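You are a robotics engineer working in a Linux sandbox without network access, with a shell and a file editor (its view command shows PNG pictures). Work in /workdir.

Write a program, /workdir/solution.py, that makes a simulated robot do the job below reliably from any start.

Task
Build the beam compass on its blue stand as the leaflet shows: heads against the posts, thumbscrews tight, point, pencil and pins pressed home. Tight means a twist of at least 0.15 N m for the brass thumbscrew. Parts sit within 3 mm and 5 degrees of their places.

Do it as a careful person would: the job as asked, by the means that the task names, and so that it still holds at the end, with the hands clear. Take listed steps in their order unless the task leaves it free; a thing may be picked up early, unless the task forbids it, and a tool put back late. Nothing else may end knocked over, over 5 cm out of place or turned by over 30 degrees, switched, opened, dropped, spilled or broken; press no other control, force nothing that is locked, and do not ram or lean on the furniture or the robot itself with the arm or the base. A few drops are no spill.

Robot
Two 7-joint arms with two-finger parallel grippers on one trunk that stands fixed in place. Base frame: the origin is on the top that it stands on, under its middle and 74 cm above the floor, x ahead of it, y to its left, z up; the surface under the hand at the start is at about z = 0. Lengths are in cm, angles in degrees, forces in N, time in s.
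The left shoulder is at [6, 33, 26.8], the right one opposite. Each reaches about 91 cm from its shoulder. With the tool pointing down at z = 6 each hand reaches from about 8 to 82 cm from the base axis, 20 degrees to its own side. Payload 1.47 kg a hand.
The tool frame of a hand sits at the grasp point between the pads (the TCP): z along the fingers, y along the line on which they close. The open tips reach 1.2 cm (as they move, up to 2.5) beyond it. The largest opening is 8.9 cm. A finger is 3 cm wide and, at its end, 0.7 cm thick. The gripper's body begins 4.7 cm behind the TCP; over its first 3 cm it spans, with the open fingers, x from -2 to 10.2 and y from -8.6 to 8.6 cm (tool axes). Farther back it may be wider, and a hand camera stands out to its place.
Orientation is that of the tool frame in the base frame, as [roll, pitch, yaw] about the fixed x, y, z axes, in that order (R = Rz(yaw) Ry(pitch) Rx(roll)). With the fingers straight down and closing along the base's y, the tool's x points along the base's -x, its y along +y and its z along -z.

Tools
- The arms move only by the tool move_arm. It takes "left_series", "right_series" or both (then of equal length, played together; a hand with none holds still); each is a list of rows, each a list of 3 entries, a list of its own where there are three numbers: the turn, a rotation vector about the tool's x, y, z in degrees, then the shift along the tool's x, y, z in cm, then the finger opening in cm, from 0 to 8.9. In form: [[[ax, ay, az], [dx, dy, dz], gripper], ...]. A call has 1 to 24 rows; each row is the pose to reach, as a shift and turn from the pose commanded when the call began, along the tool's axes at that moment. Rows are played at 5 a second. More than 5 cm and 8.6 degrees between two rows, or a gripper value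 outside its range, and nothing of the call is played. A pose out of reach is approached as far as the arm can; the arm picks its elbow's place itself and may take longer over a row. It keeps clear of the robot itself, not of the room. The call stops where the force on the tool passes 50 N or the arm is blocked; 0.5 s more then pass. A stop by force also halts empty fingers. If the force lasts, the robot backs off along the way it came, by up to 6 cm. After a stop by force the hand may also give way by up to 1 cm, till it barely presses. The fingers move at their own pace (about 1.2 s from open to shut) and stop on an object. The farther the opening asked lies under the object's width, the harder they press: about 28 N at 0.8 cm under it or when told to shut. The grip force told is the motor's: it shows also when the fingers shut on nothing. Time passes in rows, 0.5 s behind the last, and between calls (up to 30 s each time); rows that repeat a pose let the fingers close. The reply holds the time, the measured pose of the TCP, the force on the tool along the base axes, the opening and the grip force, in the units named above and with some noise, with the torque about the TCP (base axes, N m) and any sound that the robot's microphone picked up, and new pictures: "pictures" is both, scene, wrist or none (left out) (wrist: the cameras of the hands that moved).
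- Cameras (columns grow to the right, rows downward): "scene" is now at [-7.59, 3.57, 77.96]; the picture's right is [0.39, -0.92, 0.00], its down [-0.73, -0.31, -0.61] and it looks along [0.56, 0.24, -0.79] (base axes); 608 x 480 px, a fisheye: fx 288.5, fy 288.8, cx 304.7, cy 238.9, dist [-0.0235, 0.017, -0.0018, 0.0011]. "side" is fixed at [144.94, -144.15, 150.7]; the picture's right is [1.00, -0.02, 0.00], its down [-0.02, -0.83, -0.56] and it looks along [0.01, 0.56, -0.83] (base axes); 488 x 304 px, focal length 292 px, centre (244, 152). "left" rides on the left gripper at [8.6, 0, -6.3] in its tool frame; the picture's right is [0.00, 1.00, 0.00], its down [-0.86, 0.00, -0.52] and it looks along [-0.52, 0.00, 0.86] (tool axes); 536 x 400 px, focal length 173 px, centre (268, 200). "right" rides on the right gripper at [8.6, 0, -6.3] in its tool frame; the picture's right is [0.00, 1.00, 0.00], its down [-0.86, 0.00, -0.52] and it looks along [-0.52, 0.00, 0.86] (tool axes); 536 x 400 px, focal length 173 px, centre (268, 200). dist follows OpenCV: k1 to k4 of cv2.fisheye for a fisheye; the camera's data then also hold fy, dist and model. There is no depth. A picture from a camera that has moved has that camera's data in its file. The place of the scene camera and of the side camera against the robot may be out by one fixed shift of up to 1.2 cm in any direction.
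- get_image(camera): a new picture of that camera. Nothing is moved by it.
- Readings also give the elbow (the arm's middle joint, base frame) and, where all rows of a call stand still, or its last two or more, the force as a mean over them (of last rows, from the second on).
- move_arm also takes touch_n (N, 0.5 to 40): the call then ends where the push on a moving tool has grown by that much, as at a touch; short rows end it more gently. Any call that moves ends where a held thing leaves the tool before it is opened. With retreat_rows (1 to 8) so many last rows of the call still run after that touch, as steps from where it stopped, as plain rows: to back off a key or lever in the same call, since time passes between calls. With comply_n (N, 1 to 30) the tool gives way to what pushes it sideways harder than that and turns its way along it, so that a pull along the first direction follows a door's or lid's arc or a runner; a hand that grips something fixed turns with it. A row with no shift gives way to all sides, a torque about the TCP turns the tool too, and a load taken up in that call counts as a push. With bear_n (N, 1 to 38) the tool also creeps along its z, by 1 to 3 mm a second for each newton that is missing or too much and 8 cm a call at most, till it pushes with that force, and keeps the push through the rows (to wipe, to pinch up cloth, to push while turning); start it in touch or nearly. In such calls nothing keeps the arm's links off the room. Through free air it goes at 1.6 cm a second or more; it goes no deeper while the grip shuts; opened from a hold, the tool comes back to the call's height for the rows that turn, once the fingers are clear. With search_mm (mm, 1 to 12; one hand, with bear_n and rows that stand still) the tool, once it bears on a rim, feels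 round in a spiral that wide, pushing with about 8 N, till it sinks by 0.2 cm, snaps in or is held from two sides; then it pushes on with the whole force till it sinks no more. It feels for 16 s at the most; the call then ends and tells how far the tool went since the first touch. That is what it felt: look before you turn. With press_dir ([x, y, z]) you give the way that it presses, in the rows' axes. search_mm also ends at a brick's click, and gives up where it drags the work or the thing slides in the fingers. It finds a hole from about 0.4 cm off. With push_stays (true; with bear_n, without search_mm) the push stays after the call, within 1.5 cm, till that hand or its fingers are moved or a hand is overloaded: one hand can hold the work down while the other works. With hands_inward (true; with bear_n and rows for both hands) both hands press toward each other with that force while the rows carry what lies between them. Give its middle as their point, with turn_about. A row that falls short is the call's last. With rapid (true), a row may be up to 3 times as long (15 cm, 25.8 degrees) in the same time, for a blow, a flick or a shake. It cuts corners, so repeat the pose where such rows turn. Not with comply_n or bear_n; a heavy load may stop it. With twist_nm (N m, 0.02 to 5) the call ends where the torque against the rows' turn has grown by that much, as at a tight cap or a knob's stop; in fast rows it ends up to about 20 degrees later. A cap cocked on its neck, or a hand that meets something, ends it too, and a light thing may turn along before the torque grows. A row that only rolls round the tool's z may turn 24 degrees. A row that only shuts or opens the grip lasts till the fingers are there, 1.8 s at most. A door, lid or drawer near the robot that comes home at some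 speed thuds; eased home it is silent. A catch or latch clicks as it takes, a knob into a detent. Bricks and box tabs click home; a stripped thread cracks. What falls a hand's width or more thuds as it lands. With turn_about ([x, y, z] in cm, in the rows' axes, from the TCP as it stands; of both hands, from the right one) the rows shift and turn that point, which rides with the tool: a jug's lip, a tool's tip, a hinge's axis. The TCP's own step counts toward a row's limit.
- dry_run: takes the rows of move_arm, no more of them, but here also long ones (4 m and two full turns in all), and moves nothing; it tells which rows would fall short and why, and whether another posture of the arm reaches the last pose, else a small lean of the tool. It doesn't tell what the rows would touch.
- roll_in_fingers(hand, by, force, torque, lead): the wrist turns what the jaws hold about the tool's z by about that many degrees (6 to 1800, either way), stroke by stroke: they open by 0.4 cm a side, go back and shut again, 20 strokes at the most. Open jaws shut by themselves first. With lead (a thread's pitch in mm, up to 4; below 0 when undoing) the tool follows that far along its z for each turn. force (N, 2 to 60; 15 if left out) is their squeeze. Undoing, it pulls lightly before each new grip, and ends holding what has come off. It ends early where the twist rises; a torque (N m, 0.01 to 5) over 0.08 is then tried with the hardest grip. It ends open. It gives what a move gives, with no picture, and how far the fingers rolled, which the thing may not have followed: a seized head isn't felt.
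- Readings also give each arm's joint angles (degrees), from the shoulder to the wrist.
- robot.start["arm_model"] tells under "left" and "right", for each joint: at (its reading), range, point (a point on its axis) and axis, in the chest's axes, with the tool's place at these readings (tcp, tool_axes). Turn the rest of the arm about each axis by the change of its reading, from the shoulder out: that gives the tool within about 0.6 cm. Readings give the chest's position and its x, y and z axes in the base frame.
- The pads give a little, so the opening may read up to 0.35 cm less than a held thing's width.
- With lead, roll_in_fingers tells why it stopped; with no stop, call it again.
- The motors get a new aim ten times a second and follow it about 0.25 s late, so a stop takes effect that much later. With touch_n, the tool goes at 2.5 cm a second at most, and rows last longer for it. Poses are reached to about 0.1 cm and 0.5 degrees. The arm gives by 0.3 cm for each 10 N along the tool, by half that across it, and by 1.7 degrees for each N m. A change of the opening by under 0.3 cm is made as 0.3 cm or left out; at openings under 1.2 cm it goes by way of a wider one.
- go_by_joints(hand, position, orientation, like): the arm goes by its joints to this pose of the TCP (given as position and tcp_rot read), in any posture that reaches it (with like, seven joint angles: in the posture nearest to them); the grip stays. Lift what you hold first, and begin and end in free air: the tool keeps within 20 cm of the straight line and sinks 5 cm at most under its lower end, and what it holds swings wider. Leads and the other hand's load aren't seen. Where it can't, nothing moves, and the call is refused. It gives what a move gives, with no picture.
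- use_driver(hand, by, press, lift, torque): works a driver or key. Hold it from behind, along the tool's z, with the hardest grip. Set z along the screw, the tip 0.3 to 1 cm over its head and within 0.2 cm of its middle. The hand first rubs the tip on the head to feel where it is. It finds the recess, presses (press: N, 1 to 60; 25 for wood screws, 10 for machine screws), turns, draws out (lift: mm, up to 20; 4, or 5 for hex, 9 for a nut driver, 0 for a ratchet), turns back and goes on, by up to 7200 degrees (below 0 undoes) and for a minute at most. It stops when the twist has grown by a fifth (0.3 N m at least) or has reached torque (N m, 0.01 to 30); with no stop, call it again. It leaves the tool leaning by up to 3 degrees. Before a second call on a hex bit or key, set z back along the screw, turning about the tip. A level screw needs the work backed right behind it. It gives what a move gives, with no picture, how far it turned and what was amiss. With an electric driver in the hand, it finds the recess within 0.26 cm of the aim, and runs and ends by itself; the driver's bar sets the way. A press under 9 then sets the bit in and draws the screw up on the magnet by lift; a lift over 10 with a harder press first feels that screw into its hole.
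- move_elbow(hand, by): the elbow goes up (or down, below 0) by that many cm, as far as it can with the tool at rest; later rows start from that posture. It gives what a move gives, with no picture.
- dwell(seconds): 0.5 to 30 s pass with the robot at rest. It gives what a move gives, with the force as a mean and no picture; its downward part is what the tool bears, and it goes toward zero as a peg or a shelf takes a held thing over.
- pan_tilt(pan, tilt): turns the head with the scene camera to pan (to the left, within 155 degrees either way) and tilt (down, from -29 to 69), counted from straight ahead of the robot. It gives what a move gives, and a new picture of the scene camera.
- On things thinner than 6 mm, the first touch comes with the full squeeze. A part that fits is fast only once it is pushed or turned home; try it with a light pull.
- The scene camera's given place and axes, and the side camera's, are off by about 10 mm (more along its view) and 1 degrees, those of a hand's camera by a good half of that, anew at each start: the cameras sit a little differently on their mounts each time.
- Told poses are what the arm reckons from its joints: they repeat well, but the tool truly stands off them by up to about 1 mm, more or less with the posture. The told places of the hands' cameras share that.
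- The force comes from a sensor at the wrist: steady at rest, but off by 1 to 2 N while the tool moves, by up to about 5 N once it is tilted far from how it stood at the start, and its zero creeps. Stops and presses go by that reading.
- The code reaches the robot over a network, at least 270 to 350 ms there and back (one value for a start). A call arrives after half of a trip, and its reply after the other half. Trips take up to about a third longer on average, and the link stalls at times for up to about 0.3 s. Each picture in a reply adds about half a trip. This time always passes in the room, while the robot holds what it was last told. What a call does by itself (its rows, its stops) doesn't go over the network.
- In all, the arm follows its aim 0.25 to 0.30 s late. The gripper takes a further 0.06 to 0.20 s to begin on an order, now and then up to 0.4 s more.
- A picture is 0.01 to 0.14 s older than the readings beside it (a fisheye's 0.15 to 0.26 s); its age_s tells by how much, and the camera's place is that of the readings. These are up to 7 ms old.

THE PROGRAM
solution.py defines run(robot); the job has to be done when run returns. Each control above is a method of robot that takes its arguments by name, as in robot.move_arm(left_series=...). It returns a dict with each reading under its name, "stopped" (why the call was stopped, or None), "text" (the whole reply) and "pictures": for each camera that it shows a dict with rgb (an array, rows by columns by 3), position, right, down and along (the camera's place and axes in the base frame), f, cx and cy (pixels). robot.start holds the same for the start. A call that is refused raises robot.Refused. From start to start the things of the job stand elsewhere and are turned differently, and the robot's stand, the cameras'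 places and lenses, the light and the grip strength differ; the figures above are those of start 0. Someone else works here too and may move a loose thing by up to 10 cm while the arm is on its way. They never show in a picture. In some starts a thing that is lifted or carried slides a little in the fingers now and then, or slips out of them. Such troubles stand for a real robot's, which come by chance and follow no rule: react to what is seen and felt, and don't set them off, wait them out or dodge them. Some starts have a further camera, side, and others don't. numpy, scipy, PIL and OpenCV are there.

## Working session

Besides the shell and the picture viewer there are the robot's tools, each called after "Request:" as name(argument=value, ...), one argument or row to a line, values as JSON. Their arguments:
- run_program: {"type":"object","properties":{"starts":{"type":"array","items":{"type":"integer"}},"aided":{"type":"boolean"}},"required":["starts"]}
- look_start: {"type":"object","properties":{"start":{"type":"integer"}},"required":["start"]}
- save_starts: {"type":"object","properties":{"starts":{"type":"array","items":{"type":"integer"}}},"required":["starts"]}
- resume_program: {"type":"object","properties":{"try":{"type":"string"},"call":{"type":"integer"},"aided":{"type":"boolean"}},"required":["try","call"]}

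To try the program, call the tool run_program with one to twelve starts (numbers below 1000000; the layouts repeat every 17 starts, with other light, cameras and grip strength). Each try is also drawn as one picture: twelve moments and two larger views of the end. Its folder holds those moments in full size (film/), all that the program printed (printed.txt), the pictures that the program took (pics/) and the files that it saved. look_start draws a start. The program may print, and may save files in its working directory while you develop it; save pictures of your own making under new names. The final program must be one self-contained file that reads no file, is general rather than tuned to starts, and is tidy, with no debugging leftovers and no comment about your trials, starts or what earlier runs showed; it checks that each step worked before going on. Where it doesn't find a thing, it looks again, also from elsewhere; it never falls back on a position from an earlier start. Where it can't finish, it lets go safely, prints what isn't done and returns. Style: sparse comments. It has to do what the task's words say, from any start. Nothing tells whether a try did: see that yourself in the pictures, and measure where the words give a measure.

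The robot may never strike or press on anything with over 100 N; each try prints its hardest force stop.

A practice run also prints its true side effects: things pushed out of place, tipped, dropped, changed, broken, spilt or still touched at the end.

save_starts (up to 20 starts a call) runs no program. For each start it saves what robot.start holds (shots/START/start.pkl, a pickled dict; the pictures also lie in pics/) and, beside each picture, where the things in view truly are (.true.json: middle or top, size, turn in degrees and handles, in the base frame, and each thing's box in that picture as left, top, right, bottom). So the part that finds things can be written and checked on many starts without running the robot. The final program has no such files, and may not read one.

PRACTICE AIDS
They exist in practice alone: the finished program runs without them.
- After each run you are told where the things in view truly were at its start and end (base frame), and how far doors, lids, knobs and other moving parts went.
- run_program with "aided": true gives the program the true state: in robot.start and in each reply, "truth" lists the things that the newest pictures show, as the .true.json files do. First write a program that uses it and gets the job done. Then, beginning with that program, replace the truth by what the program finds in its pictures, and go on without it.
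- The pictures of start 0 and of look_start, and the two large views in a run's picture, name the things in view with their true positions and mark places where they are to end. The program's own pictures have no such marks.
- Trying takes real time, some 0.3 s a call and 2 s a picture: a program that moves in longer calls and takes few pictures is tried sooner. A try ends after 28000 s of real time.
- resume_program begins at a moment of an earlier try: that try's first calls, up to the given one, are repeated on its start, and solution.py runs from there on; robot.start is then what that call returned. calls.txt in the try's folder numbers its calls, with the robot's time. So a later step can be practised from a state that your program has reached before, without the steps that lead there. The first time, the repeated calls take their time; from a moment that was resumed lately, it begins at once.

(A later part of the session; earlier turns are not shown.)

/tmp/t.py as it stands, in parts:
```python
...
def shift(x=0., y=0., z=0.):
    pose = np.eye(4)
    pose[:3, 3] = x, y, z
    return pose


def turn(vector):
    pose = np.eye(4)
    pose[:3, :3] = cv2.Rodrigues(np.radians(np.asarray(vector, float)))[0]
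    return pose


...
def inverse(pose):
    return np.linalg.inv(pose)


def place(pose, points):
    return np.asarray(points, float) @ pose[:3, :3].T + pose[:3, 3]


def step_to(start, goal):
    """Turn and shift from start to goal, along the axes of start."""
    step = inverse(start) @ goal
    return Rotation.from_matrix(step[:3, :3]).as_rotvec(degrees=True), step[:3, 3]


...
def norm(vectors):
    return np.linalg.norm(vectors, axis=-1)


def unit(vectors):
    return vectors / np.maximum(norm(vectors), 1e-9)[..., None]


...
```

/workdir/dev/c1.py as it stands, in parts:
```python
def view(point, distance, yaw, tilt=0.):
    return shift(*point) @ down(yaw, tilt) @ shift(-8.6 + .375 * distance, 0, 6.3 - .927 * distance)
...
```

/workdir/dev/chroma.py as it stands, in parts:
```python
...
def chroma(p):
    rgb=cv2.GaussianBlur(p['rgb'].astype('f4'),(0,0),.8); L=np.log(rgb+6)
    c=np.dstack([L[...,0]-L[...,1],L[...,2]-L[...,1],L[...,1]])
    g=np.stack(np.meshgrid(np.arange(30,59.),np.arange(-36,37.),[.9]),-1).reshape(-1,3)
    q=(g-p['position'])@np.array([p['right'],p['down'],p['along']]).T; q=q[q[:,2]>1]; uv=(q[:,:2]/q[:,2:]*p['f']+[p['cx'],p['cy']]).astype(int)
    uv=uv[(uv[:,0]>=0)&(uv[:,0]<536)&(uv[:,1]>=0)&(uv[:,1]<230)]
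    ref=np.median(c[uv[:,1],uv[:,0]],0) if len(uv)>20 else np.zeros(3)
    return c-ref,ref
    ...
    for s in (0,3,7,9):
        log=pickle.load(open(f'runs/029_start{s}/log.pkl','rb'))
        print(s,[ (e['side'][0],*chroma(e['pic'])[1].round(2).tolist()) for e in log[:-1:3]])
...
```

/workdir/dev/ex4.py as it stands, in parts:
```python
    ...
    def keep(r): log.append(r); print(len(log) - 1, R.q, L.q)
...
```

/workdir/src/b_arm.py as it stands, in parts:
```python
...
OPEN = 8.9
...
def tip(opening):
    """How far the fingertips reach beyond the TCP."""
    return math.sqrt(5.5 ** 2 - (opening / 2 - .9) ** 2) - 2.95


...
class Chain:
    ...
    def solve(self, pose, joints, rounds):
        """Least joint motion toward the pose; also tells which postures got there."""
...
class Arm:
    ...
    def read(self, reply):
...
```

View /workdir/d/o.png

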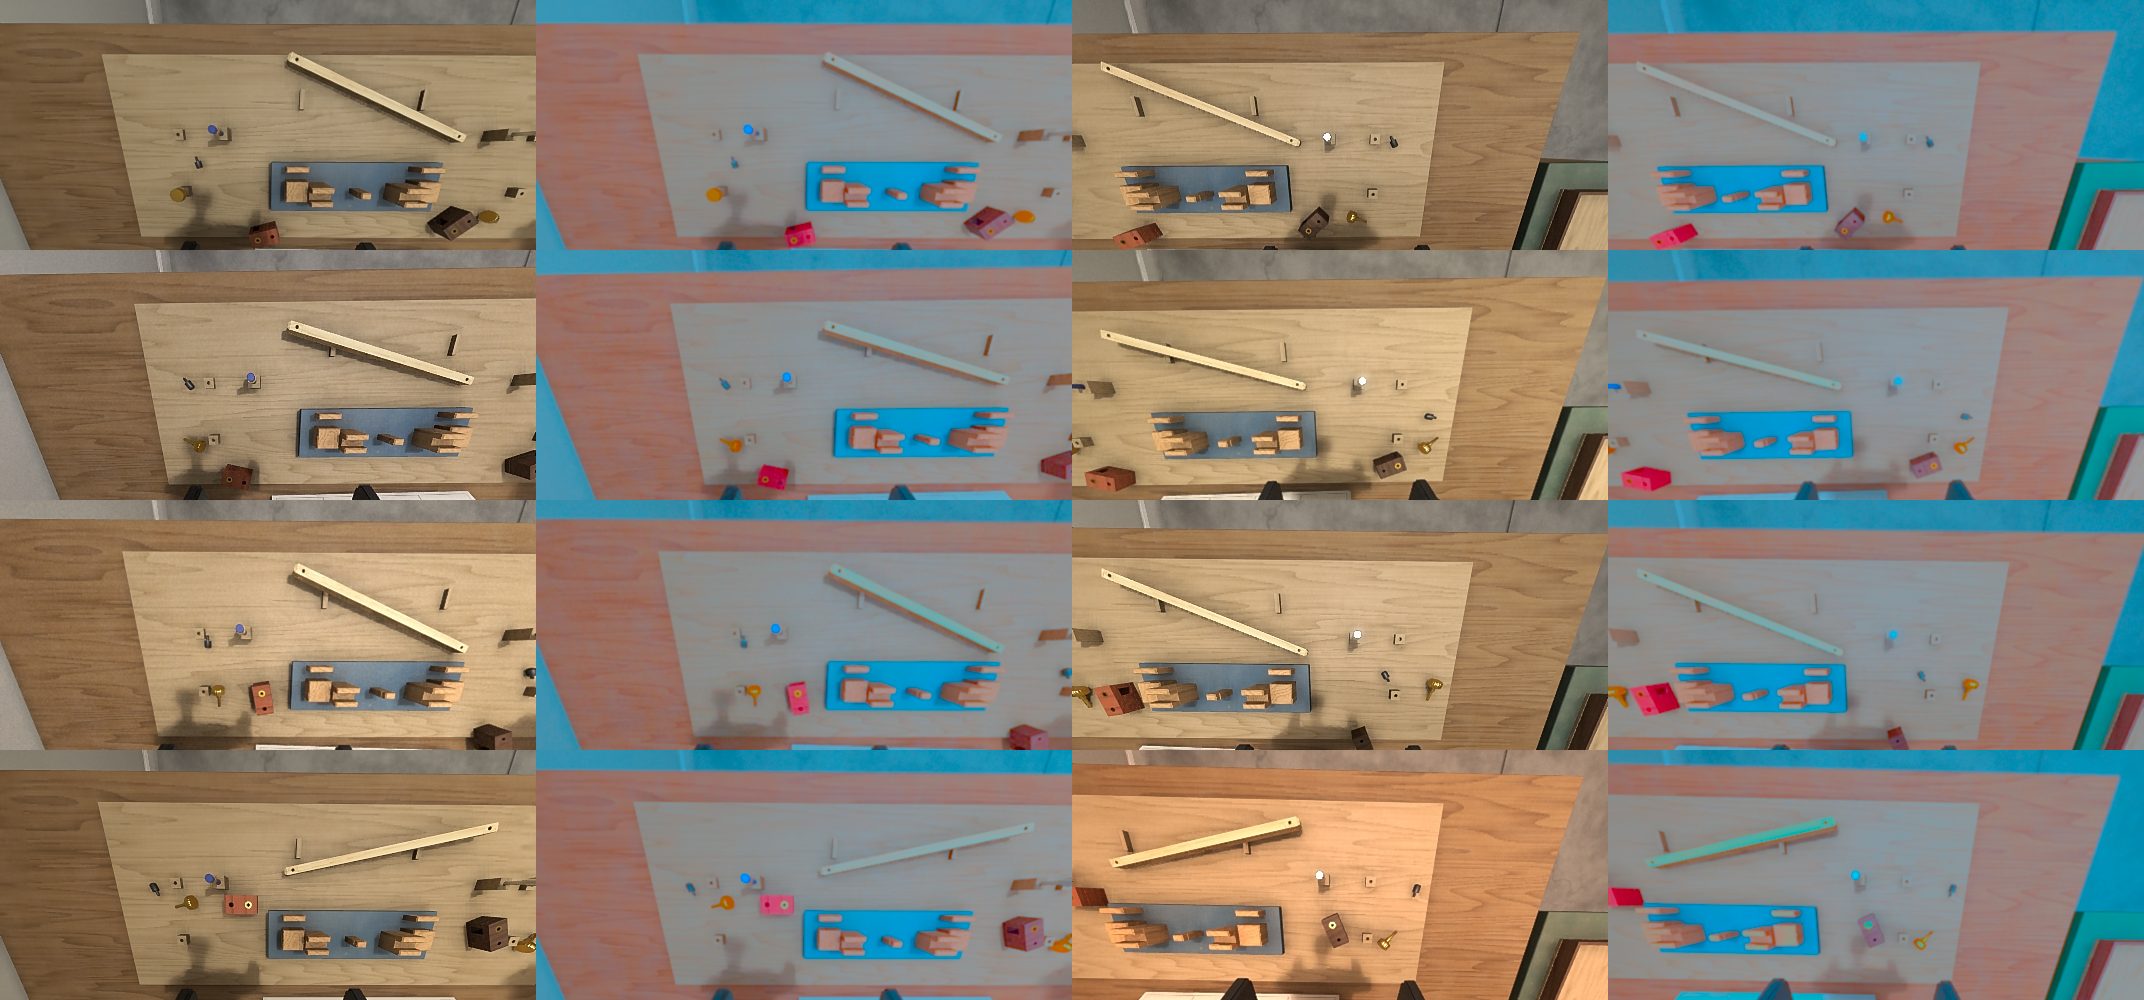

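```bash
cd /workdir && cat > src/c_sight.py <<'E'
# ---------------------------------------------------------------- shapes

def circle(radius, z, x=0., y=0.):
    angles = np.arange(24) * math.pi / 12
    return np.column_stack([x + radius * np.cos(angles), y + radius * np.sin(angles), np.full(24, z)])


def rod(colour, radius, low, high, foot=None):
    return colour, circle(foot or radius, low), circle(radius, high)


def box(colour, low, high):
    corners = [(low[0], low[1]), (high[0], low[1]), (high[0], high[1]), (low[0], high[1])]
    return colour, *(np.array([(x, y, z) for x, y in corners], float) for z in (low[2], high[2]))


class Shape:
    """Convex solids (colour, lower rim, upper rim) and flat marks (colour, rim), with points along their edges."""

    def __init__(self, solids, marks=(), step=.2):
        edges, self.planes = [], []
        for colour, lower, upper in solids:
            middle = (lower + upper).mean(0) / 2
            faces = np.vstack([unit(np.cross(np.roll(lower, -1, 0) - lower, upper - lower)), Z, Z])
            anchors = np.vstack([lower, lower[0], upper[0]])
            faces *= np.sign(((anchors - middle) * faces).sum(1))[:, None]
            self.planes.append(np.column_stack([faces, (faces * anchors).sum(1)]))
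            for k in range(len(lower)):
                before = (k - 1) % len(lower)
                edges += [(lower[before], lower[k], faces[before], faces[-2], middle, colour),
                          (upper[before], upper[k], faces[before], faces[-1], middle, colour),
                          (lower[k], upper[k], faces[before], faces[k], middle, colour)]
        for colour, rim in marks:
            face = unit(np.cross(rim[1] - rim[0], rim[2] - rim[1]))
            edges += [(rim[k - 1], rim[k], face, -face, rim.mean(0), colour) for k in range(len(rim))]
        counts = np.array([math.ceil(norm(edge[1] - edge[0]) / step) for edge in edges])
        start, end, self.face, self.back, self.middle, self.colour = (np.repeat(column, counts, 0) for column in zip(*edges))
        self.span = (end - start) / np.repeat(counts, counts)[:, None]
        self.points = start + self.span * np.concatenate([np.arange(count) + .5 for count in counts])[:, None]
        self.sharp = np.abs((self.face * self.back).sum(1)) < .7
        self.corners = np.vstack([rim for solid in solids for rim in solid[1:]])
        self.centre = (self.corners.min(0) + self.corners.max(0)) / 2
        self.open = ~self.inside(self.points + unit(self.face + self.back) * .03)

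    def inside(self, points):
        return np.any([(points @ planes[:, :3].T < planes[:, 3] - .005).all(1) for planes in self.planes], 0)

    def hides(self, eye, points, grow=-.02):
        hidden = np.zeros(len(points), bool)
        for planes in self.planes:
            slope = (points - eye) @ planes[:, :3].T + 1e-9
            crossing = (planes[:, 3] + grow - planes[:, :3] @ eye) / slope
            entry, leave = np.where(slope < 0, crossing, 0).max(1), np.where(slope > 0, crossing, 1).min(1)
            hidden |= entry < np.minimum(leave, 1)
        return hidden

    def outline(self, eye):
        """Indices of the points seen from the eye, and which of them border a solid or a mark."""
        face, back = (((eye - self.points) * normals).sum(1) > 0 for normals in (self.face, self.back))
        seen = np.flatnonzero(self.open & ((face != back) | (face & self.sharp)))
        seen = seen[~self.hides(eye, self.points[seen])]
        return seen, (face != back)[seen]


def fingers(width):
    half, end = max(width, 0) / 2, tip(np.clip(width, 0, OPEN))
    rims = [box('', (-1.55, half + near, end - back), (1.55, half + far, 0))[1]
            for near, far, back in ((0, .75, 0), (0, 1.9, 3.9), (.6, 3.2, 5), (2.5, 6, 8.5))]
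    return Shape([('', a * (1, side, 1), b * (1, side, 1)) for a, b in zip(rims, rims[1:]) for side in (-1, 1)], step=9)


# ---------------------------------------------------------------- pictures

def ramp(values, none, full):
    return np.clip((values - none) / (full - none), 0, 1)


def sample(image, pixels):
    pixels = pixels.astype(np.float32)
    return cv2.remap(image, pixels[..., 0], pixels[..., 1], cv2.INTER_LINEAR, borderMode=cv2.BORDER_REPLICATE)


# How well a pixel suits a material, from its redness, blueness and lightness against the board's.
COLOURS = {
    'blue': lambda r, b, l: ramp(b - r, .35, .6),
    'wood': lambda r, b, l: ramp(b - r, .45, .1),
    'paper': lambda r, b, l: ramp(b - r, .1, .25) * ramp(l, -.7, -.3),
    'beam': lambda r, b, l: ramp(b - r, .45, .25) * ramp(l, -.3, .3),
    'red': lambda r, b, l: ramp(r + b / 3, .17, .32),
    'dark': lambda r, b, l: ramp(r + b, .05, .2) * ramp(l, -.3, -.7) * ramp(r, -.05, .05),
    'brass': lambda r, b, l: ramp(b + r / 2, -.12, -.35),
    'black': lambda r, b, l: ramp(b - r, .12, .3) * ramp(l, -.3, -.8),
    'pencil': lambda r, b, l: ramp(b, .5, .9),
    'steel': lambda r, b, l: ramp(b - r, .05, .25),
    'hole': lambda r, b, l: ramp(l, 0, -3),
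}


class Shot:
    """A picture of a hand's camera, with the things that may block its view."""

    def __init__(self, arm, picture, screens=()):
        self.arm, self.hand, self.f = arm, arm.pose, picture['f']
        self.middle = np.array([picture['cx'], picture['cy']]) - .5
        self.mount = np.vstack([np.column_stack([picture[key] for key in ('right', 'down', 'along', 'position')]), (0, 0, 0, 1)])
        self.rgb = cv2.GaussianBlur(picture['rgb'].astype(np.float32), (0, 0), .6)
        self.fingers, self.screens, self.maps = fingers(arm.width), screens, {}
        red, green, blue = cv2.split(np.log(cv2.GaussianBlur(self.rgb, (0, 0), .5) + 6))
        tint = np.dstack([red - green, blue - green, green])
        board = np.mgrid[30:59:2, -36:37:2, 1:2].reshape(3, -1).T
        seen = sample(tint, self.pixels(board[self.sees(board)])[None])[0] if self.sees(board).sum() > 40 else None
        if seen is not None:
            warm = seen[seen[:, 0] - seen[:, 1] > np.percentile(seen[:, 0] - seen[:, 1], 75) - .15]
            arm.board = np.append(np.median(warm[:, :2], 0), np.percentile(warm[:, 2], 65))
        self.tint = cv2.split(tint - arm.board.astype(np.float32))

    @property
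    def camera(self):
        return self.mount @ self.arm.camera

    def map(self, colour):
        if colour not in self.maps:
            self.maps[colour] = COLOURS[colour](*self.tint).astype(np.float32)
        return self.maps[colour]

    def pixels(self, points):
        local = place(inverse(self.camera), points)
        return local[..., :2] / np.maximum(local[..., 2:], .01) * self.f + self.middle

    def at_height(self, pixels, z):
        rays = np.insert((np.asarray(pixels) - self.middle) / self.f, 2, 1, -1) @ self.camera[:3, :3].T
        return self.camera[:3, 3] + rays * (z - self.camera[2, 3]) / np.minimum(rays[..., 2:], -.01)

    def sees(self, points, but=None):
        pixels, eye = self.pixels(points), self.camera[:3, 3]
        seen = ((pixels > 4) & (pixels < (self.rgb.shape[1] - 5, self.middle[1] + .72 * self.f))).all(1)
        for shape, pose in [(self.fingers, self.hand), *self.screens]:
            if shape is not but:
                back = inverse(pose)
                seen[seen] = ~shape.hides(place(back, eye), place(back, points[seen]), .08 if shape is self.fingers else -.02)
        return seen

    def edges(self, shape, pose, reach):
        """For each edge point in view: its place, the pixels it moves per cm, the offset, clearness and length of its match."""
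        camera = self.camera
        seen, border = shape.outline(place(inverse(pose), camera[:3, 3]))
        free = self.sees(place(pose, shape.points[seen]), shape)
        seen, border = seen[free], border[free]
        if not len(seen):
            return np.zeros((0, 3)), np.zeros((0, 3)), *np.zeros((3, 0))
        points = place(pose, shape.points[seen])
        pixels = self.pixels(points)
        along = self.pixels(points + shape.span[seen] @ pose[:3, :3].T * .01) - pixels
        out = unit(along[:, ::-1] * (1, -1) * 1e3)
        out *= np.sign(((pixels - self.pixels(place(pose, shape.middle[seen]))) * out).sum(1))[:, None]
        offsets = np.arange(-round(4 * reach) - 5, round(4 * reach) + 5.5) / 2
        grid = pixels[:, None] + offsets[:, None] * out[:, None]
        side = out[:, None, ::-1] * (.7, -.7)
        rgb = (sample(self.rgb, grid + side) + sample(self.rgb, grid - side)) / 2
        slope = norm(rgb[:, 4:-2] - rgb[:, 2:-4])
        contrast = slope / (norm(rgb[:, 6:] + rgb[:, :-6]) / 2 + 30)
        clear = contrast / (contrast + .04) * np.where(border, 1, .4)[:, None]
        for colour in set(shape.colour[seen][border]):
            rows = border & (shape.colour[seen] == colour)
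            suits = sample(self.map(colour), grid[rows])
            clear[rows] *= .25 + .75 * ramp(suits[:, :-6] - suits[:, 6:], 0, .12 if colour == 'hole' else .5)
        before, peak, after = slope[:, :-2], slope[:, 1:-1], slope[:, 2:]
        where = offsets[4:-4] + (after - before) / np.maximum(2 * peak - before - after, 1e-3) / 4
        clear = clear[:, 1:-1] * (peak >= before) * (peak > after)
        best = np.arange(len(seen)), (clear * np.exp(-.5 * (where / reach) ** 2)).argmax(1)
        depth = (points - camera[:3, 3]) @ camera[:3, 2]
        rate = np.column_stack([out * self.f, -((pixels - self.middle) * out).sum(1)]) / depth[:, None] @ camera[:3, :3].T
        return points, rate, np.where(clear[best] > 0, where[best], 0), clear[best], norm(along) * np.where(border, 100, 40)


def match(shape, pose, shots):
    """Share of the edges in view that lie on edges of the pictures, and their length in pixels."""
    offset, clear, length = (np.concatenate(column) for column in list(zip(*(shot.edges(shape, pose, 1) for shot in shots)))[2:])
    return (clear * np.exp(-.5 * (offset / .8) ** 2)) @ length / (length.sum() + 10), length.sum()


def fit(shape, pose, shots, doubt, reaches=(4, 3, 2, 1.5, 1, 1), axes=np.eye(4), camera=None):
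    """Moves the pose onto the pictures' edges. doubt: how far it may be off along and about the axes (cm, degrees).

    With camera (doubts of the same kind) the camera's seat on the hand is corrected as well.
    """
    frame = shift(*place(pose, shape.centre) - axes[:3, 3]) @ axes
    arm, seat, start = shots[0].arm, shots[0].arm.camera, inverse(frame) @ pose
    stiffness = np.diag(1 / np.array([*doubt, *(camera or ())], float) ** 2)
    change = np.zeros(len(stiffness))
    for reach in reaches:
        rows = []
        for shot in shots:
            points, rate, offset, clear, length = shot.edges(shape, pose, reach)
            frames = [(frame @ shift(*change[:3]), rate)] + [(shot.camera, -rate)] * bool(camera)
            rows.append(np.column_stack([part @ about[:3, :3] for about, push in frames
                                         for part in (push, np.radians(np.cross(points - about[:3, 3], push)))]
                                        + [offset, clear * length]))
        rows = np.vstack(rows)
        slopes, offset, step = rows[:, :-2], rows[:, -2], np.zeros(len(change))
        for _ in range(4):
            weighted = slopes.T * rows[:, -1] / (1 + ((offset - slopes @ step) / (.45 * reach)) ** 2) ** 2 / reach ** 2
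            step = np.linalg.solve(weighted @ slopes + stiffness, weighted @ offset - stiffness @ change)
        change += step
        pose = frame @ shift(*change[:3]) @ turn(change[3:6]) @ start
        if camera:
            arm.camera = seat @ shift(*change[6:9]) @ turn(change[9:])
    return pose


E
cat > dev/lab.py <<'E'
import pickle,sys,glob,time,types
for f in sorted(glob.glob('/workdir/src/*.py')): exec(compile(open(f).read(),f,'exec'))
np.set_printoptions(suppress=True, precision=2, linewidth=200)
class FArm:
    def __init__(s,side): s.side=side; s.camera=np.eye(4); s.board=np.array([.15,-.27,5.]); s.sign=1 if side=='left' else -1
def load(run,start=None):
    d=glob.glob(f'/workdir/runs/{run:03d}_'+('*' if start is None else f'start{start}'))[0]; return pickle.load(open(d+'/log.pkl','rb'))
def mkshot(arms,e,screens=()):
    a=arms[e['side']]; a.pose=e['pose']; a.width=e['width']; return Shot(a,e['pic'],screens)
def draw(shot,items,scale=3,crop=None,size=None,gain=1.,text=''):
    im=(255*(shot.rgb[...,::-1]/255.)**(1/gain)).astype('u1')
    if size:
        c=shot.pixels(place(items[0][1],items[0][0].centre)) if crop is None else np.array(crop); x0=int(np.clip(c[0]-size[0]/2,0,536-size[0])); y0=int(np.clip(c[1]-size[1]/2,0,400-size[1])); im=im[y0:y0+size[1],x0:x0+size[0]]
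    else: x0=y0=0
    im=cv2.resize(im,None,fx=scale,fy=scale,interpolation=cv2.INTER_CUBIC)
    for shape,pose in items:
        P,rate,off,clear,ln=shot.edges(shape,pose,1)
        for uv,o,c in zip(shot.pixels(P),off,clear):
            q=((uv-(x0,y0)+.5)*scale-.5).round().astype(int); g=c*np.exp(-.5*(o/.8)**2)
            if 0<=q[0]<im.shape[1] and 0<=q[1]<im.shape[0]: im[q[1]:q[1]+(1 if scale<3 else 2),q[0]:q[0]+(1 if scale<3 else 2)]=(0,255,0) if g>.35 else (0,255,255) if g>.12 else (255,0,255)
    if text: cv2.putText(im,text,(3,14),0,.45,(255,255,255),1)
    return im
def tile(ims,cols,out='/workdir/d/o.png'):
    h=max(i.shape[0] for i in ims); w=max(i.shape[1] for i in ims); rows=(len(ims)+cols-1)//cols
    o=np.zeros((h*rows,w*cols,3),np.uint8)
    for k,i in enumerate(ims): o[k//cols*h:k//cols*h+i.shape[0],k%cols*w:k%cols*w+i.shape[1]]=i
    cv2.imwrite(out,o)
def v6(T):
    w,d=step_to(np.eye(4),T); return np.r_[d,w]
E
cat > dev/t_cal.py <<'E'
exec(open('dev/lab.py').read())
def both(colour,low,high): return [box(colour,low,high),box(colour,np.multiply(low,(1,-1,1)),np.multiply(high,(1,-1,1)))]
ST=Shape([box('blue',(-4,-15,.9),(5,15,2.1)),box('wood',(-.85,-.45,2.1),(.85,.45,7.1)),*both('wood',(-1.45,5.5,2.1),(1.45,9,6.7)),*both('wood',(.65,5.5,6.7),(1.45,9,8.2)),*both('wood',(-1.45,5.5,6.7),(-.65,9,8.2)),*both('wood',(-1.4,9,2.1),(2.1,12.6,5.9)),*both('wood',(3.55,9,2.1),(4.45,12.6,5.9))],step=.4)
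if __name__=='__main__':
  for s in (0,7,9,3):
    log=load(29,s); T=log.pop(); yc=T['compass stand']['centre'][1]; arms={k:FArm(k) for k in ('left','right')}
    for side in arms:
        shots=[mkshot(arms,e) for e in log if e['side']==side and e['tag'].startswith('cal')]
        t=time.time(); pose=shift(39,yc,0)
        for rs in ((12,10,8,6,4),(3,2,1.5,1,1,1)):
            pose=fit(ST,pose,shots,(2,2,.1,.05,.05,2),rs,camera=(1,1,1,1,1,1))
        print(s,side,v6(pose),v6(arms[side].camera),[round(match(ST,pose,[x])[0],2) for x in shots],round(time.time()-t,2))
        print('     ',*[(fit(ST,pose,[x],(1,1,1,.01,.01,.01),(1,1,1))-pose)[:3,3] for x in shots])
  tile([draw(x,[(ST,pose)],3,size=(290,200)) for x in shots[:4]],2)
E
python3 dev/t_cal.py
```

```text
0 left [38.85  5.04  0.23  0.02  0.06 -0.36] [-0.48  0.54  0.31  1.52 -0.28  0.03] [np.float64(0.37), np.float64(0.41), np.float64(0.36), np.float64(0.32), np.float64(0.27)] 0.27
      [-0.    0.05 -0.1 ] [-0.    0.01  0.12] [-0.    0.03 -0.01] [0.01 0.02 0.12] [-0.04 -0.04 -0.06]
0 right [39.13  5.16  0.46  0.01  0.01  0.27] [-0.41 -0.78 -0.96 -0.34  0.24  0.01] [np.float64(0.38), np.float64(0.44), np.float64(0.43), np.float64(0.37), np.float64(0.32)] 0.27
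      [ 0.04 -0.03  0.06] [-0.  0.  0.] [-0.01  0.07  0.03] [ 0.01  0.01 -0.01] [-0.01 -0.    0.  ]
7 left [38.87 -0.03  0.21 -0.01  0.03 -0.5 ] [0.61 0.45 0.42 1.45 0.03 0.17] [np.float64(0.35), np.float64(0.39), np.float64(0.39), np.float64(0.3), np.float64(0.31)] 0.27
      [-0.01  0.03 -0.21] [ 0.    0.04 -0.01] [ 0.02 -0.    0.09] [0.01 0.01 0.04] [-0.04 -0.04 -0.07]
7 right [39.   -0.02  0.34  0.    0.06  0.26] [ 0.58  0.45 -0.08  2.21  0.05 -0.54] [np.float64(0.36), np.float64(0.46), np.float64(0.38), np.float64(0.32), np.float64(0.26)] 0.28
      [-0.03 -0.09 -0.17] [ 0.   -0.01 -0.  ] [0.01 0.   0.2 ] [ 0.01 -0.01  0.08] [-0.06  0.04 -0.07]
9 left [38.97  5.11  0.26  0.01  0.06 -0.79] [-0.21  0.61 -0.05  1.21  0.2   0.74] [np.float64(0.4), np.float64(0.44), np.float64(0.37), np.float64(0.32), np.float64(0.29)] 0.28
      [-0.01  0.06 -0.24] [0.01 0.01 0.07] [0.01 0.05 0.06] [0.01 0.02 0.12] [-0.04 -0.04 -0.06]
9 right [39.01  4.77  0.36 -0.02  0.05  0.27] [ 0.66  1.18 -0.14  1.33  0.44 -1.23] [np.float64(0.41), np.float64(0.42), np.float64(0.33), np.float64(0.3), np.float64(0.21)] 0.28
      [ 0.02 -0.02  0.02] [-0.   -0.01  0.06] [ 0.01 -0.03  0.27] [ 0.02 -0.03  0.16] [-0.08  0.06 -0.1 ]
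3 left [38.84  0.13  0.19  0.02  0.05 -0.72] [-0.57  0.68 -0.07  0.88 -0.74  0.91] [np.float64(0.39), np.float64(0.42), np.float64(0.38), np.float64(0.33), np.float64(0.28)] 0.29
      [-0.02 -0.02 -0.2 ] [-0.01  0.01  0.16] [0.01 0.01 0.03] [0.01 0.03 0.13] [-0.04 -0.05 -0.07]
3 right [39.03 -0.09  0.31 -0.    0.04  0.73] [-0.41  0.93 -1.4   1.4   0.15 -0.43] [np.float64(0.37), np.float64(0.42), np.float64(0.36), np.float64(0.31), np.float64(0.29)] 0.29
      [-0.04 -0.11 -0.21] [ 0.01 -0.01  0.02] [0.01 0.   0.03] [ 0.01 -0.    0.03] [-0.05  0.04 -0.09]
```

View /workdir/d/o.png

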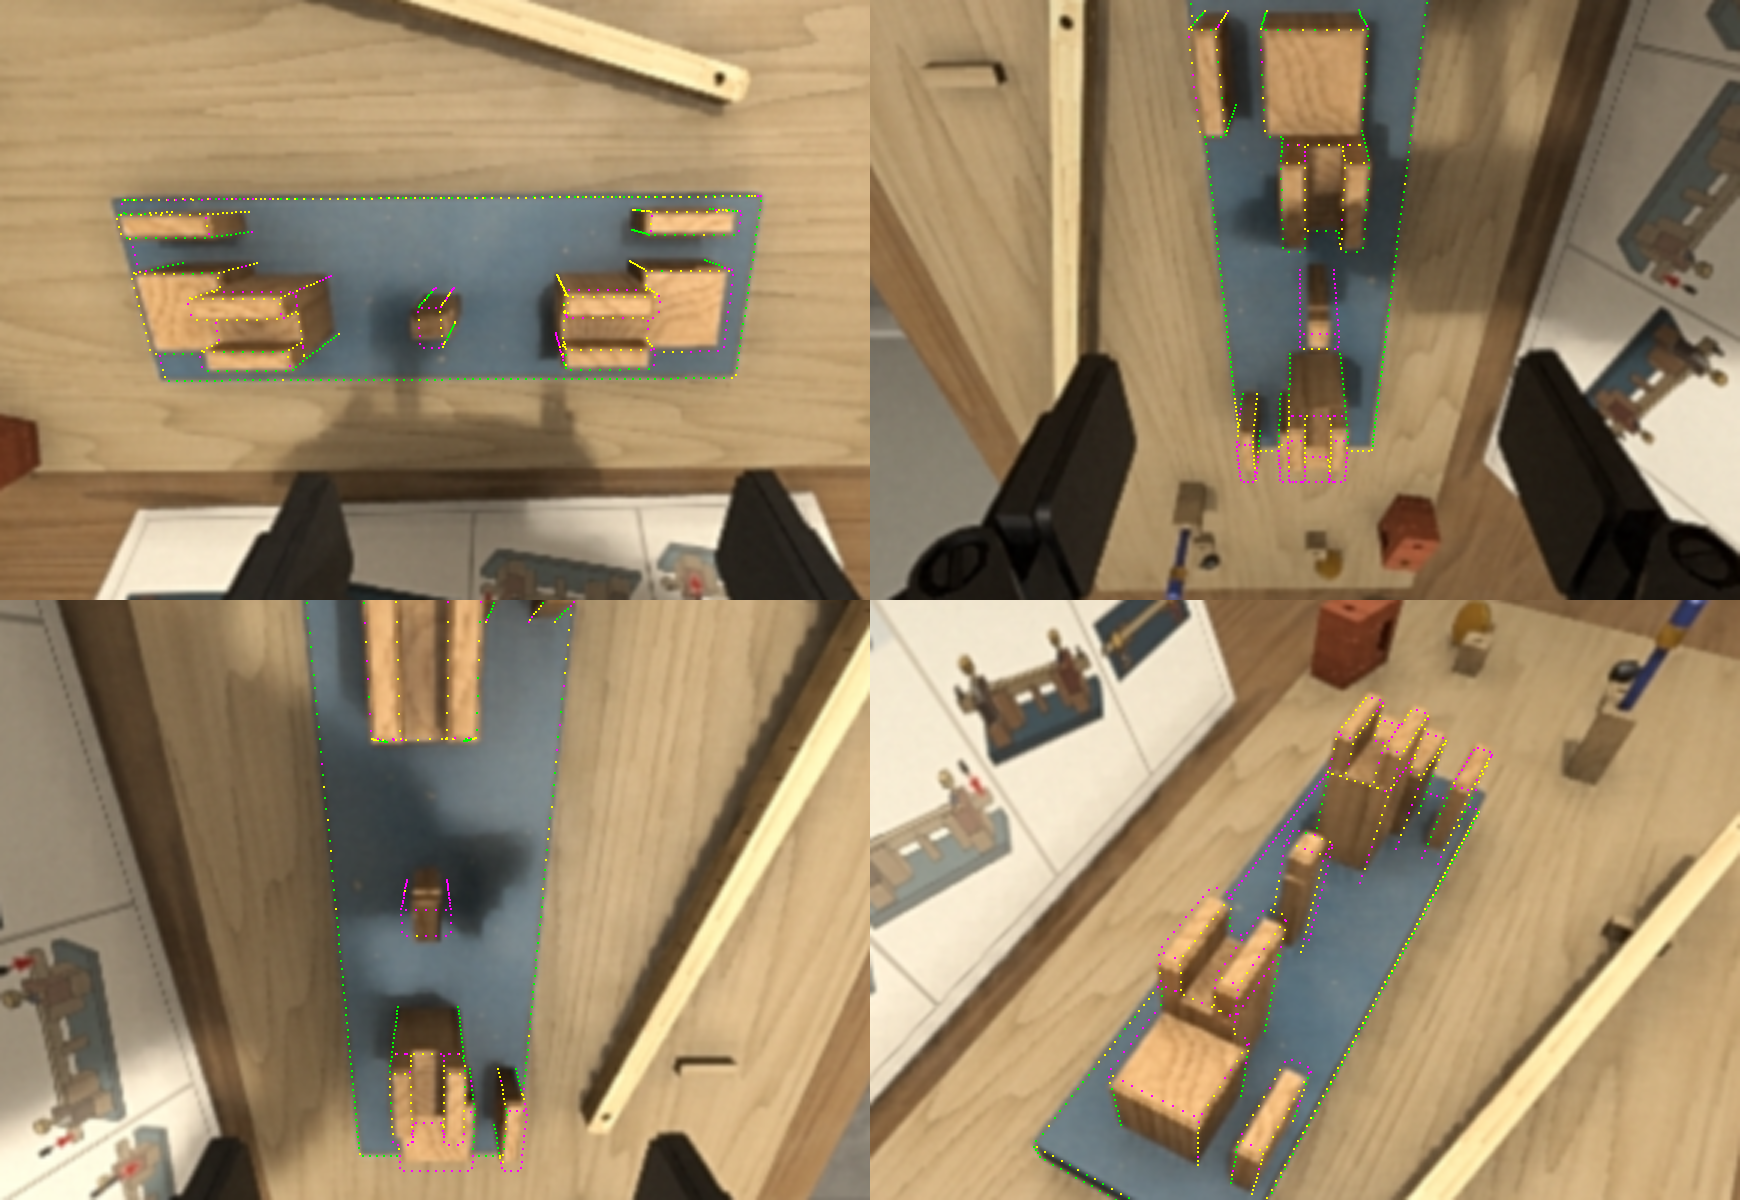

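```bash
cd /workdir && cat > dev/dims.py <<'E'
exec(open('/workdir/dev/lab.py').read())
from scipy.spatial import cKDTree
def both(colour,low,high): return [box(colour,low,high),box(colour,np.multiply(low,(1,-1,1)),np.multiply(high,(1,-1,1)))]
def adjust(make,dims,groups,reaches=(2,2,1.5,1,1,1,1),sig=.3,camsig=(.6,)*6,shotsig=.04):
    """groups: list of dict(shots,pose,doubt,cam(bool)); each arm camera is solved when cam"""
    names=list(dims); d0=np.array([dims[n] for n in names],float); d=d0.copy(); nd=len(d)
    for g in groups: g.setdefault('pose0',g['pose']); 
    for reach in reaches:
        sh=make(**dict(zip(names,d))); D=[]
        for k in range(nd):
            for e in (1e-5,-1e-5):
                p=make(**dict(zip(names,d+e*np.eye(nd)[k]))).points
                if p.shape==sh.points.shape: break
            D.append((p-sh.points)/e if p.shape==sh.points.shape else 0*sh.points)
        D=np.array(D); tree=cKDTree(sh.points)
        H=np.eye(nd)/sig**2; b=(d0-d)/sig**2; keep=[]
        for g in groups:
            n=len(g['shots']); rows=[]; c=place(g['pose'],sh.centre)
            for j,s in enumerate(g['shots']):
                P,rate,off,cl,ln=s.edges(sh,g['pose'],reach)
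                if not len(P): continue
                idx=tree.query(place(inverse(g['pose']),P))[1]
                Jd=np.einsum('knj,nj->nk',D[:,idx],rate@g['pose'][:3,:3]); C=s.camera
                Js=np.zeros((len(P),3*n)); Js[:,3*j:3*j+3]=rate
                rows.append(np.column_stack([Jd,rate,np.radians(np.cross(P-c,rate)),-rate@C[:3,:3],-np.radians(np.cross(P-C[:3,3],rate))@C[:3,:3],Js,off,cl*ln/(1+(off/(.45*reach))**2)**2]))
            A=np.vstack(rows); J,off,w=A[:,:-2],A[:,-2],A[:,-1]; HH=(J.T*w)@J; bb=(J.T*w)@off
            arm=g['shots'][0].arm; cur=np.r_[c-place(g['pose0'],sh.centre),Rotation.from_matrix(g['pose'][:3,:3]@g['pose0'][:3,:3].T).as_rotvec(degrees=True),v6(arm.camera) if g['cam'] else np.zeros(6),np.zeros(3*n)]
            st=1/np.r_[g['doubt'],camsig if g['cam'] else [1e-4]*6,[shotsig]*3*n]**2
            Hg=HH[nd:,nd:]+np.diag(st); bg=bb[nd:]-st*cur; Hi=np.linalg.inv(Hg)
            H+=HH[:nd,:nd]-HH[:nd,nd:]@Hi@HH[nd:,:nd]; b+=bb[:nd]-HH[:nd,nd:]@Hi@bg; keep.append((Hi,bg,HH[nd:,:nd],c))
        dd=np.linalg.solve(H,b); d+=dd
        for g,(Hi,bg,Hx,c) in zip(groups,keep):
            x=Hi@(bg-Hx@dd); g['pose']=shift(*c+x[:3])@turn(x[3:6])@shift(*-c)@g['pose']; g['x']=x
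            if g['cam']: a=g['shots'][0].arm; a.camera=a.camera@shift(*x[6:9])@turn(x[9:12])
    sd=np.sqrt(np.diag(np.linalg.inv(H)))
    print('  '.join(f'{n}={v:.3f}±{s:.3f}' for n,v,s in zip(names,d,sd)))
    return make(**dict(zip(names,d)))
E
cat > dev/t_dims.py <<'E'
exec(open('dev/dims.py').read())
def make(px0,px1,py,pz,kx,ky,kz,cx0,cx1,y0,y1,fz,tz,rx0,rx1,ry0,ry1,rz,sx0,sx1,sy0,sy1,sz):
    return Shape([box('blue',(px0,-py,.9),(px1,py,pz)),box('wood',(-kx,-ky,pz),(kx,ky,kz)),*both('wood',(-cx1,y0,pz),(cx1,y1,fz)),*both('wood',(cx0,y0,fz),(cx1,y1,tz)),*both('wood',(-cx1,y0,fz),(-cx0,y1,tz)),*both('wood',(rx0,ry0,pz),(rx1,ry1,rz)),*both('wood',(sx0,sy0,pz),(sx1,sy1,sz))],step=.37)
dims=dict(px0=-4,px1=5,py=15,pz=2.1,kx=.45,ky=.85,kz=7.1,cx0=.65,cx1=1.45,y0=5.5,y1=9,fz=6.7,tz=8.2,rx0=-1.4,rx1=2.1,ry0=9.1,ry1=12.6,rz=5.9,sx0=3.55,sx1=4.45,sy0=9.1,sy1=12.6,sz=5.9)
G=[]; ST=make(**dims)
for s in (0,7,9,3):
    log=load(29,s); T=log.pop(); yc=T['compass stand']['centre'][1]; arms={k:FArm(k) for k in ('left','right')}
    for side in arms:
        shots=[mkshot(arms,e) for e in log if e['side']==side and e['tag'].startswith(('cal','survey','beam'))]
        pose=shift(39,yc,0)
        for rs in ((12,10,8,6,4),(3,2,1.5,1,1,1)): pose=fit(ST,pose,shots,(2,2,.1,.05,.05,2),rs,camera=(1,1,1,1,1,1))
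        G.append(dict(shots=shots,pose=pose,pose0=shift(39,yc,0),doubt=(2,2,.3,.3,.3,2),cam=True))
sh=adjust(make,dims,G,(3,3,2,2,1.5,1,1,1,1))
for g in G: print(v6(g['pose']),v6(g['shots'][0].arm.camera),np.array([match(sh,g['pose'],[x])[0] for x in g['shots']]),g['x'][12:].reshape(-1,3).std(0))
tile([draw(x,[(sh,g['pose'])],3,size=(290,200)) for x in g['shots'][2:6]],2)
E
time python3 dev/t_dims.py
```

```text
px0=-3.996±0.007  px1=5.012±0.006  py=14.994±0.011  pz=2.250±0.015  kx=0.486±0.004  ky=0.867±0.006  kz=6.538±0.020  cx0=0.632±0.004  cx1=1.492±0.002  y0=5.500±0.005  y1=8.951±0.008  fz=6.255±0.016  tz=7.630±0.014  rx0=-1.399±0.005  rx1=2.101±0.004  ry0=8.955±0.012  ry1=12.599±0.010  rz=5.250±0.014  sx0=3.516±0.005  sx1=4.379±0.006  sy0=8.945±0.008  sy1=12.606±0.012  sz=5.212±0.015
[38.9   4.98  0.36  0.01  0.05 -0.09] [-0.52 -0.05  0.32 -0.01 -0.18 -0.31] [0.5  0.53 0.5  0.52 0.48 0.48 0.4  0.4 ] [0.01 0.01 0.01]
[39.15  5.16  0.33  0.02 -0.01 -0.06] [-0.41 -0.73 -0.99 -0.26  0.18  0.35] [0.5  0.54 0.46 0.53 0.53 0.48 0.4  0.38] [0.01 0.01 0.01]
[38.9  -0.03  0.39 -0.03  0.17 -0.03] [ 0.65 -0.21  0.4  -0.35  0.01 -0.39] [0.47 0.49 0.46 0.49 0.52 0.45 0.44 0.35] [0.01 0.01 0.01]
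[39.01  0.05  0.39 -0.08  0.09  0.02] [ 0.58 -0.22 -0.04  0.52  0.02 -0.33] [0.52 0.52 0.5  0.56 0.51 0.5  0.39 0.37] [0.01 0.   0.  ]
[39.06  5.05  0.37 -0.03  0.09 -0.07] [-0.23 -0.05 -0.08 -0.5   0.31 -0.07] [0.52 0.53 0.5  0.55 0.51 0.48 0.41 0.43] [0.01 0.01 0.01]
[39.02  4.85  0.41  0.01  0.1  -0.05] [ 0.73  0.47 -0.17 -0.45  0.24 -0.89] [0.5  0.46 0.49 0.52 0.47 0.46 0.35 0.32] [0.01 0.01 0.  ]
[38.93  0.08  0.36  0.06  0.07 -0.05] [-0.6   0.1  -0.07 -0.58 -0.55  0.1 ] [0.51 0.49 0.51 0.53 0.53 0.5  0.41 0.4 ] [0.01 0.01 0.01]
[39.1  -0.03  0.38  0.04  0.13 -0.04] [-0.41  0.26 -1.4  -0.18  0.03  0.47] [0.47 0.49 0.48 0.51 0.5  0.46 0.45 0.34] [0.01 0.01 0.01]
real	0m8.010s
user	0m10.759s
sys	0m0.423s
```

View /workdir/d/o.png

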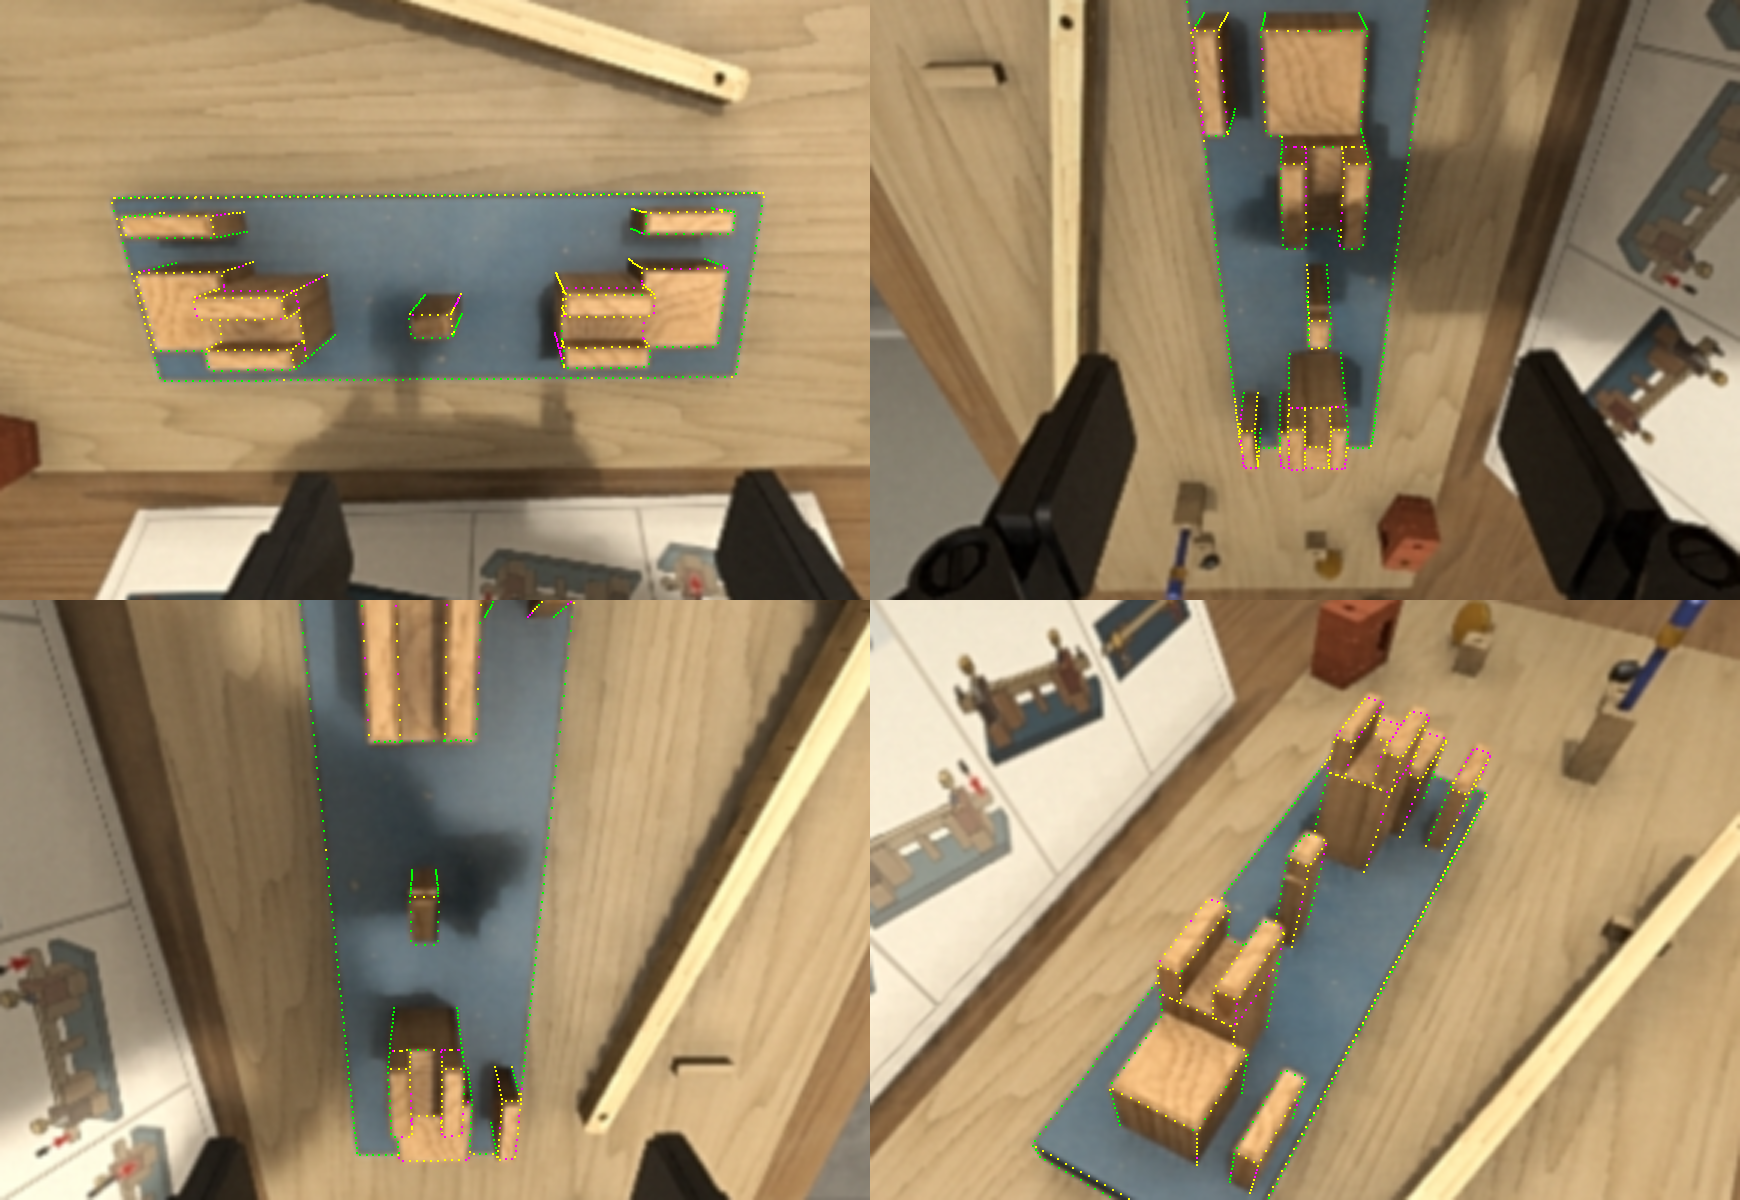

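```bash
cd /workdir && cat >> dev/t_dims.py <<'E'
pickle.dump({(s,side):(G[2*i+j]['shots'][0].arm.camera,G[2*i+j]['pose']) for i,s in enumerate((0,7,9,3)) for j,side in enumerate(('left','right'))},open('dev/cal29.pkl','wb'))
E
python3 dev/t_dims.py >/dev/null; cat > dev/t_dims2.py <<'E'
exec(open('dev/dims.py').read())
CAL=pickle.load(open('dev/cal29.pkl','rb'))
def head(colour):
  def make(x0,x1,hy,z0,z1,hz,rb,rh,rp,xp):
    return Shape([box(colour,(x0,-hy,z0),(x1,hy,z1))],[('brass',circle(rb,hz)),('hole',circle(rh,hz)),('hole',circle(rp,hz,xp))],step=.23)
  return make
ims=[]
for colour in ('red','dark'):
  G=[]
  dims=dict(x0=-1.4,x1=3.9,hy=1.5,z0=0,z1=3.6,hz=3.601,rb=.6,rh=.26,rp=.33,xp=2.8); sh=head(colour)(**dims)
  for s in (0,7,9,3):
    log=load(29,s); T=log.pop(); arms={k:FArm(k) for k in ('left','right')}
    for k in arms: arms[k].camera=CAL[s,k][0]
    es=[e for e in log if e['tag']==colour+' sliding head']; t=[t for t in es[-1]['truth'] if t['name']==es[0]['tag']]
    if not t or (s,colour)==(7,'dark'): continue
    t=t[0]; shots=[mkshot(arms,e) for e in es]
    p0=shift(*t['centre'])@turn(Z*(t['yaw']-90))@shift(-1.25,0,-1.8)
    p=fit(sh,p0,shots,(1,1,1,.1,.1,5)); print(s,colour,v6(p)-v6(p0),match(sh,p,shots))
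    G.append(dict(shots=shots,pose=p,pose0=p0,doubt=(1,1,1,.1,.1,5),cam=False))
  def mk(**d):
    sh=head(colour)(**{**d,'z1':d['hz']-.001}); return sh
  dims.pop('z1'); sh=adjust(mk,dims,G)
  for g in G: print(v6(g['pose'])-v6(g['pose0'])); ims+=[draw(x,[(sh,g['pose'])],4,size=(100,100),gain=1.4) for x in g['shots']]
tile(ims,5)
E
time python3 dev/t_dims2.py
```

```text
0 red [-0.07 -0.06 -0.04 -0.02  0.   -0.38] (np.float64(0.6160089432300357), np.float64(696.5882880251551))
7 red [-0.12 -0.03 -0.01 -0.01  0.01  0.3 ] (np.float64(0.6278782723510136), np.float64(704.5649658804728))
9 red [ 0.07  0.1   0.04  0.02  0.03 -0.37] (np.float64(0.6619836232652195), np.float64(661.271704336243))
3 red [-0.05  0.04 -0.04 -0.02  0.   -0.03] (np.float64(0.6565923510566131), np.float64(635.3208545096148))
x0=-1.388±0.011  x1=3.875±0.016  hy=1.483±0.007  z0=0.005±0.197  hz=3.609±0.196  rb=0.556±0.006  rh=0.285±0.007  rp=0.389±0.007  xp=2.789±0.014
[-0.05 -0.05  0.01 -0.01 -0.01 -0.27]
[-0.12 -0.04  0.01 -0.01 -0.    0.38]
[ 0.08  0.12  0.08  0.01  0.   -0.41]
[-0.03  0.04  0.03  0.01  0.01  0.02]
0 dark [ 0.08  0.09 -0.04  0.    0.01  0.27] (np.float64(0.5754546484395748), np.float64(618.5018500574931))
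9 dark [-0.04 -0.16  0.04  0.    0.01  0.21] (np.float64(0.5846002417546441), np.float64(630.7017215783162))
3 dark [ 0.13 -0.08 -0.01  0.    0.01  0.3 ] (np.float64(0.5361991079101731), np.float64(583.4009328424871))
x0=-1.388±0.014  x1=3.891±0.020  hy=1.491±0.008  z0=0.036±0.202  hz=3.577±0.201  rb=0.566±0.007  rh=0.267±0.010  rp=0.288±0.010  xp=2.798±0.019
[0.08 0.1  0.01 0.01 0.   0.35]
[-0.02 -0.16  0.1   0.01  0.01  0.32]
[ 0.13 -0.08  0.02 -0.    0.    0.25]
real	0m0.951s
user	0m1.069s
sys	0m0.076s
```

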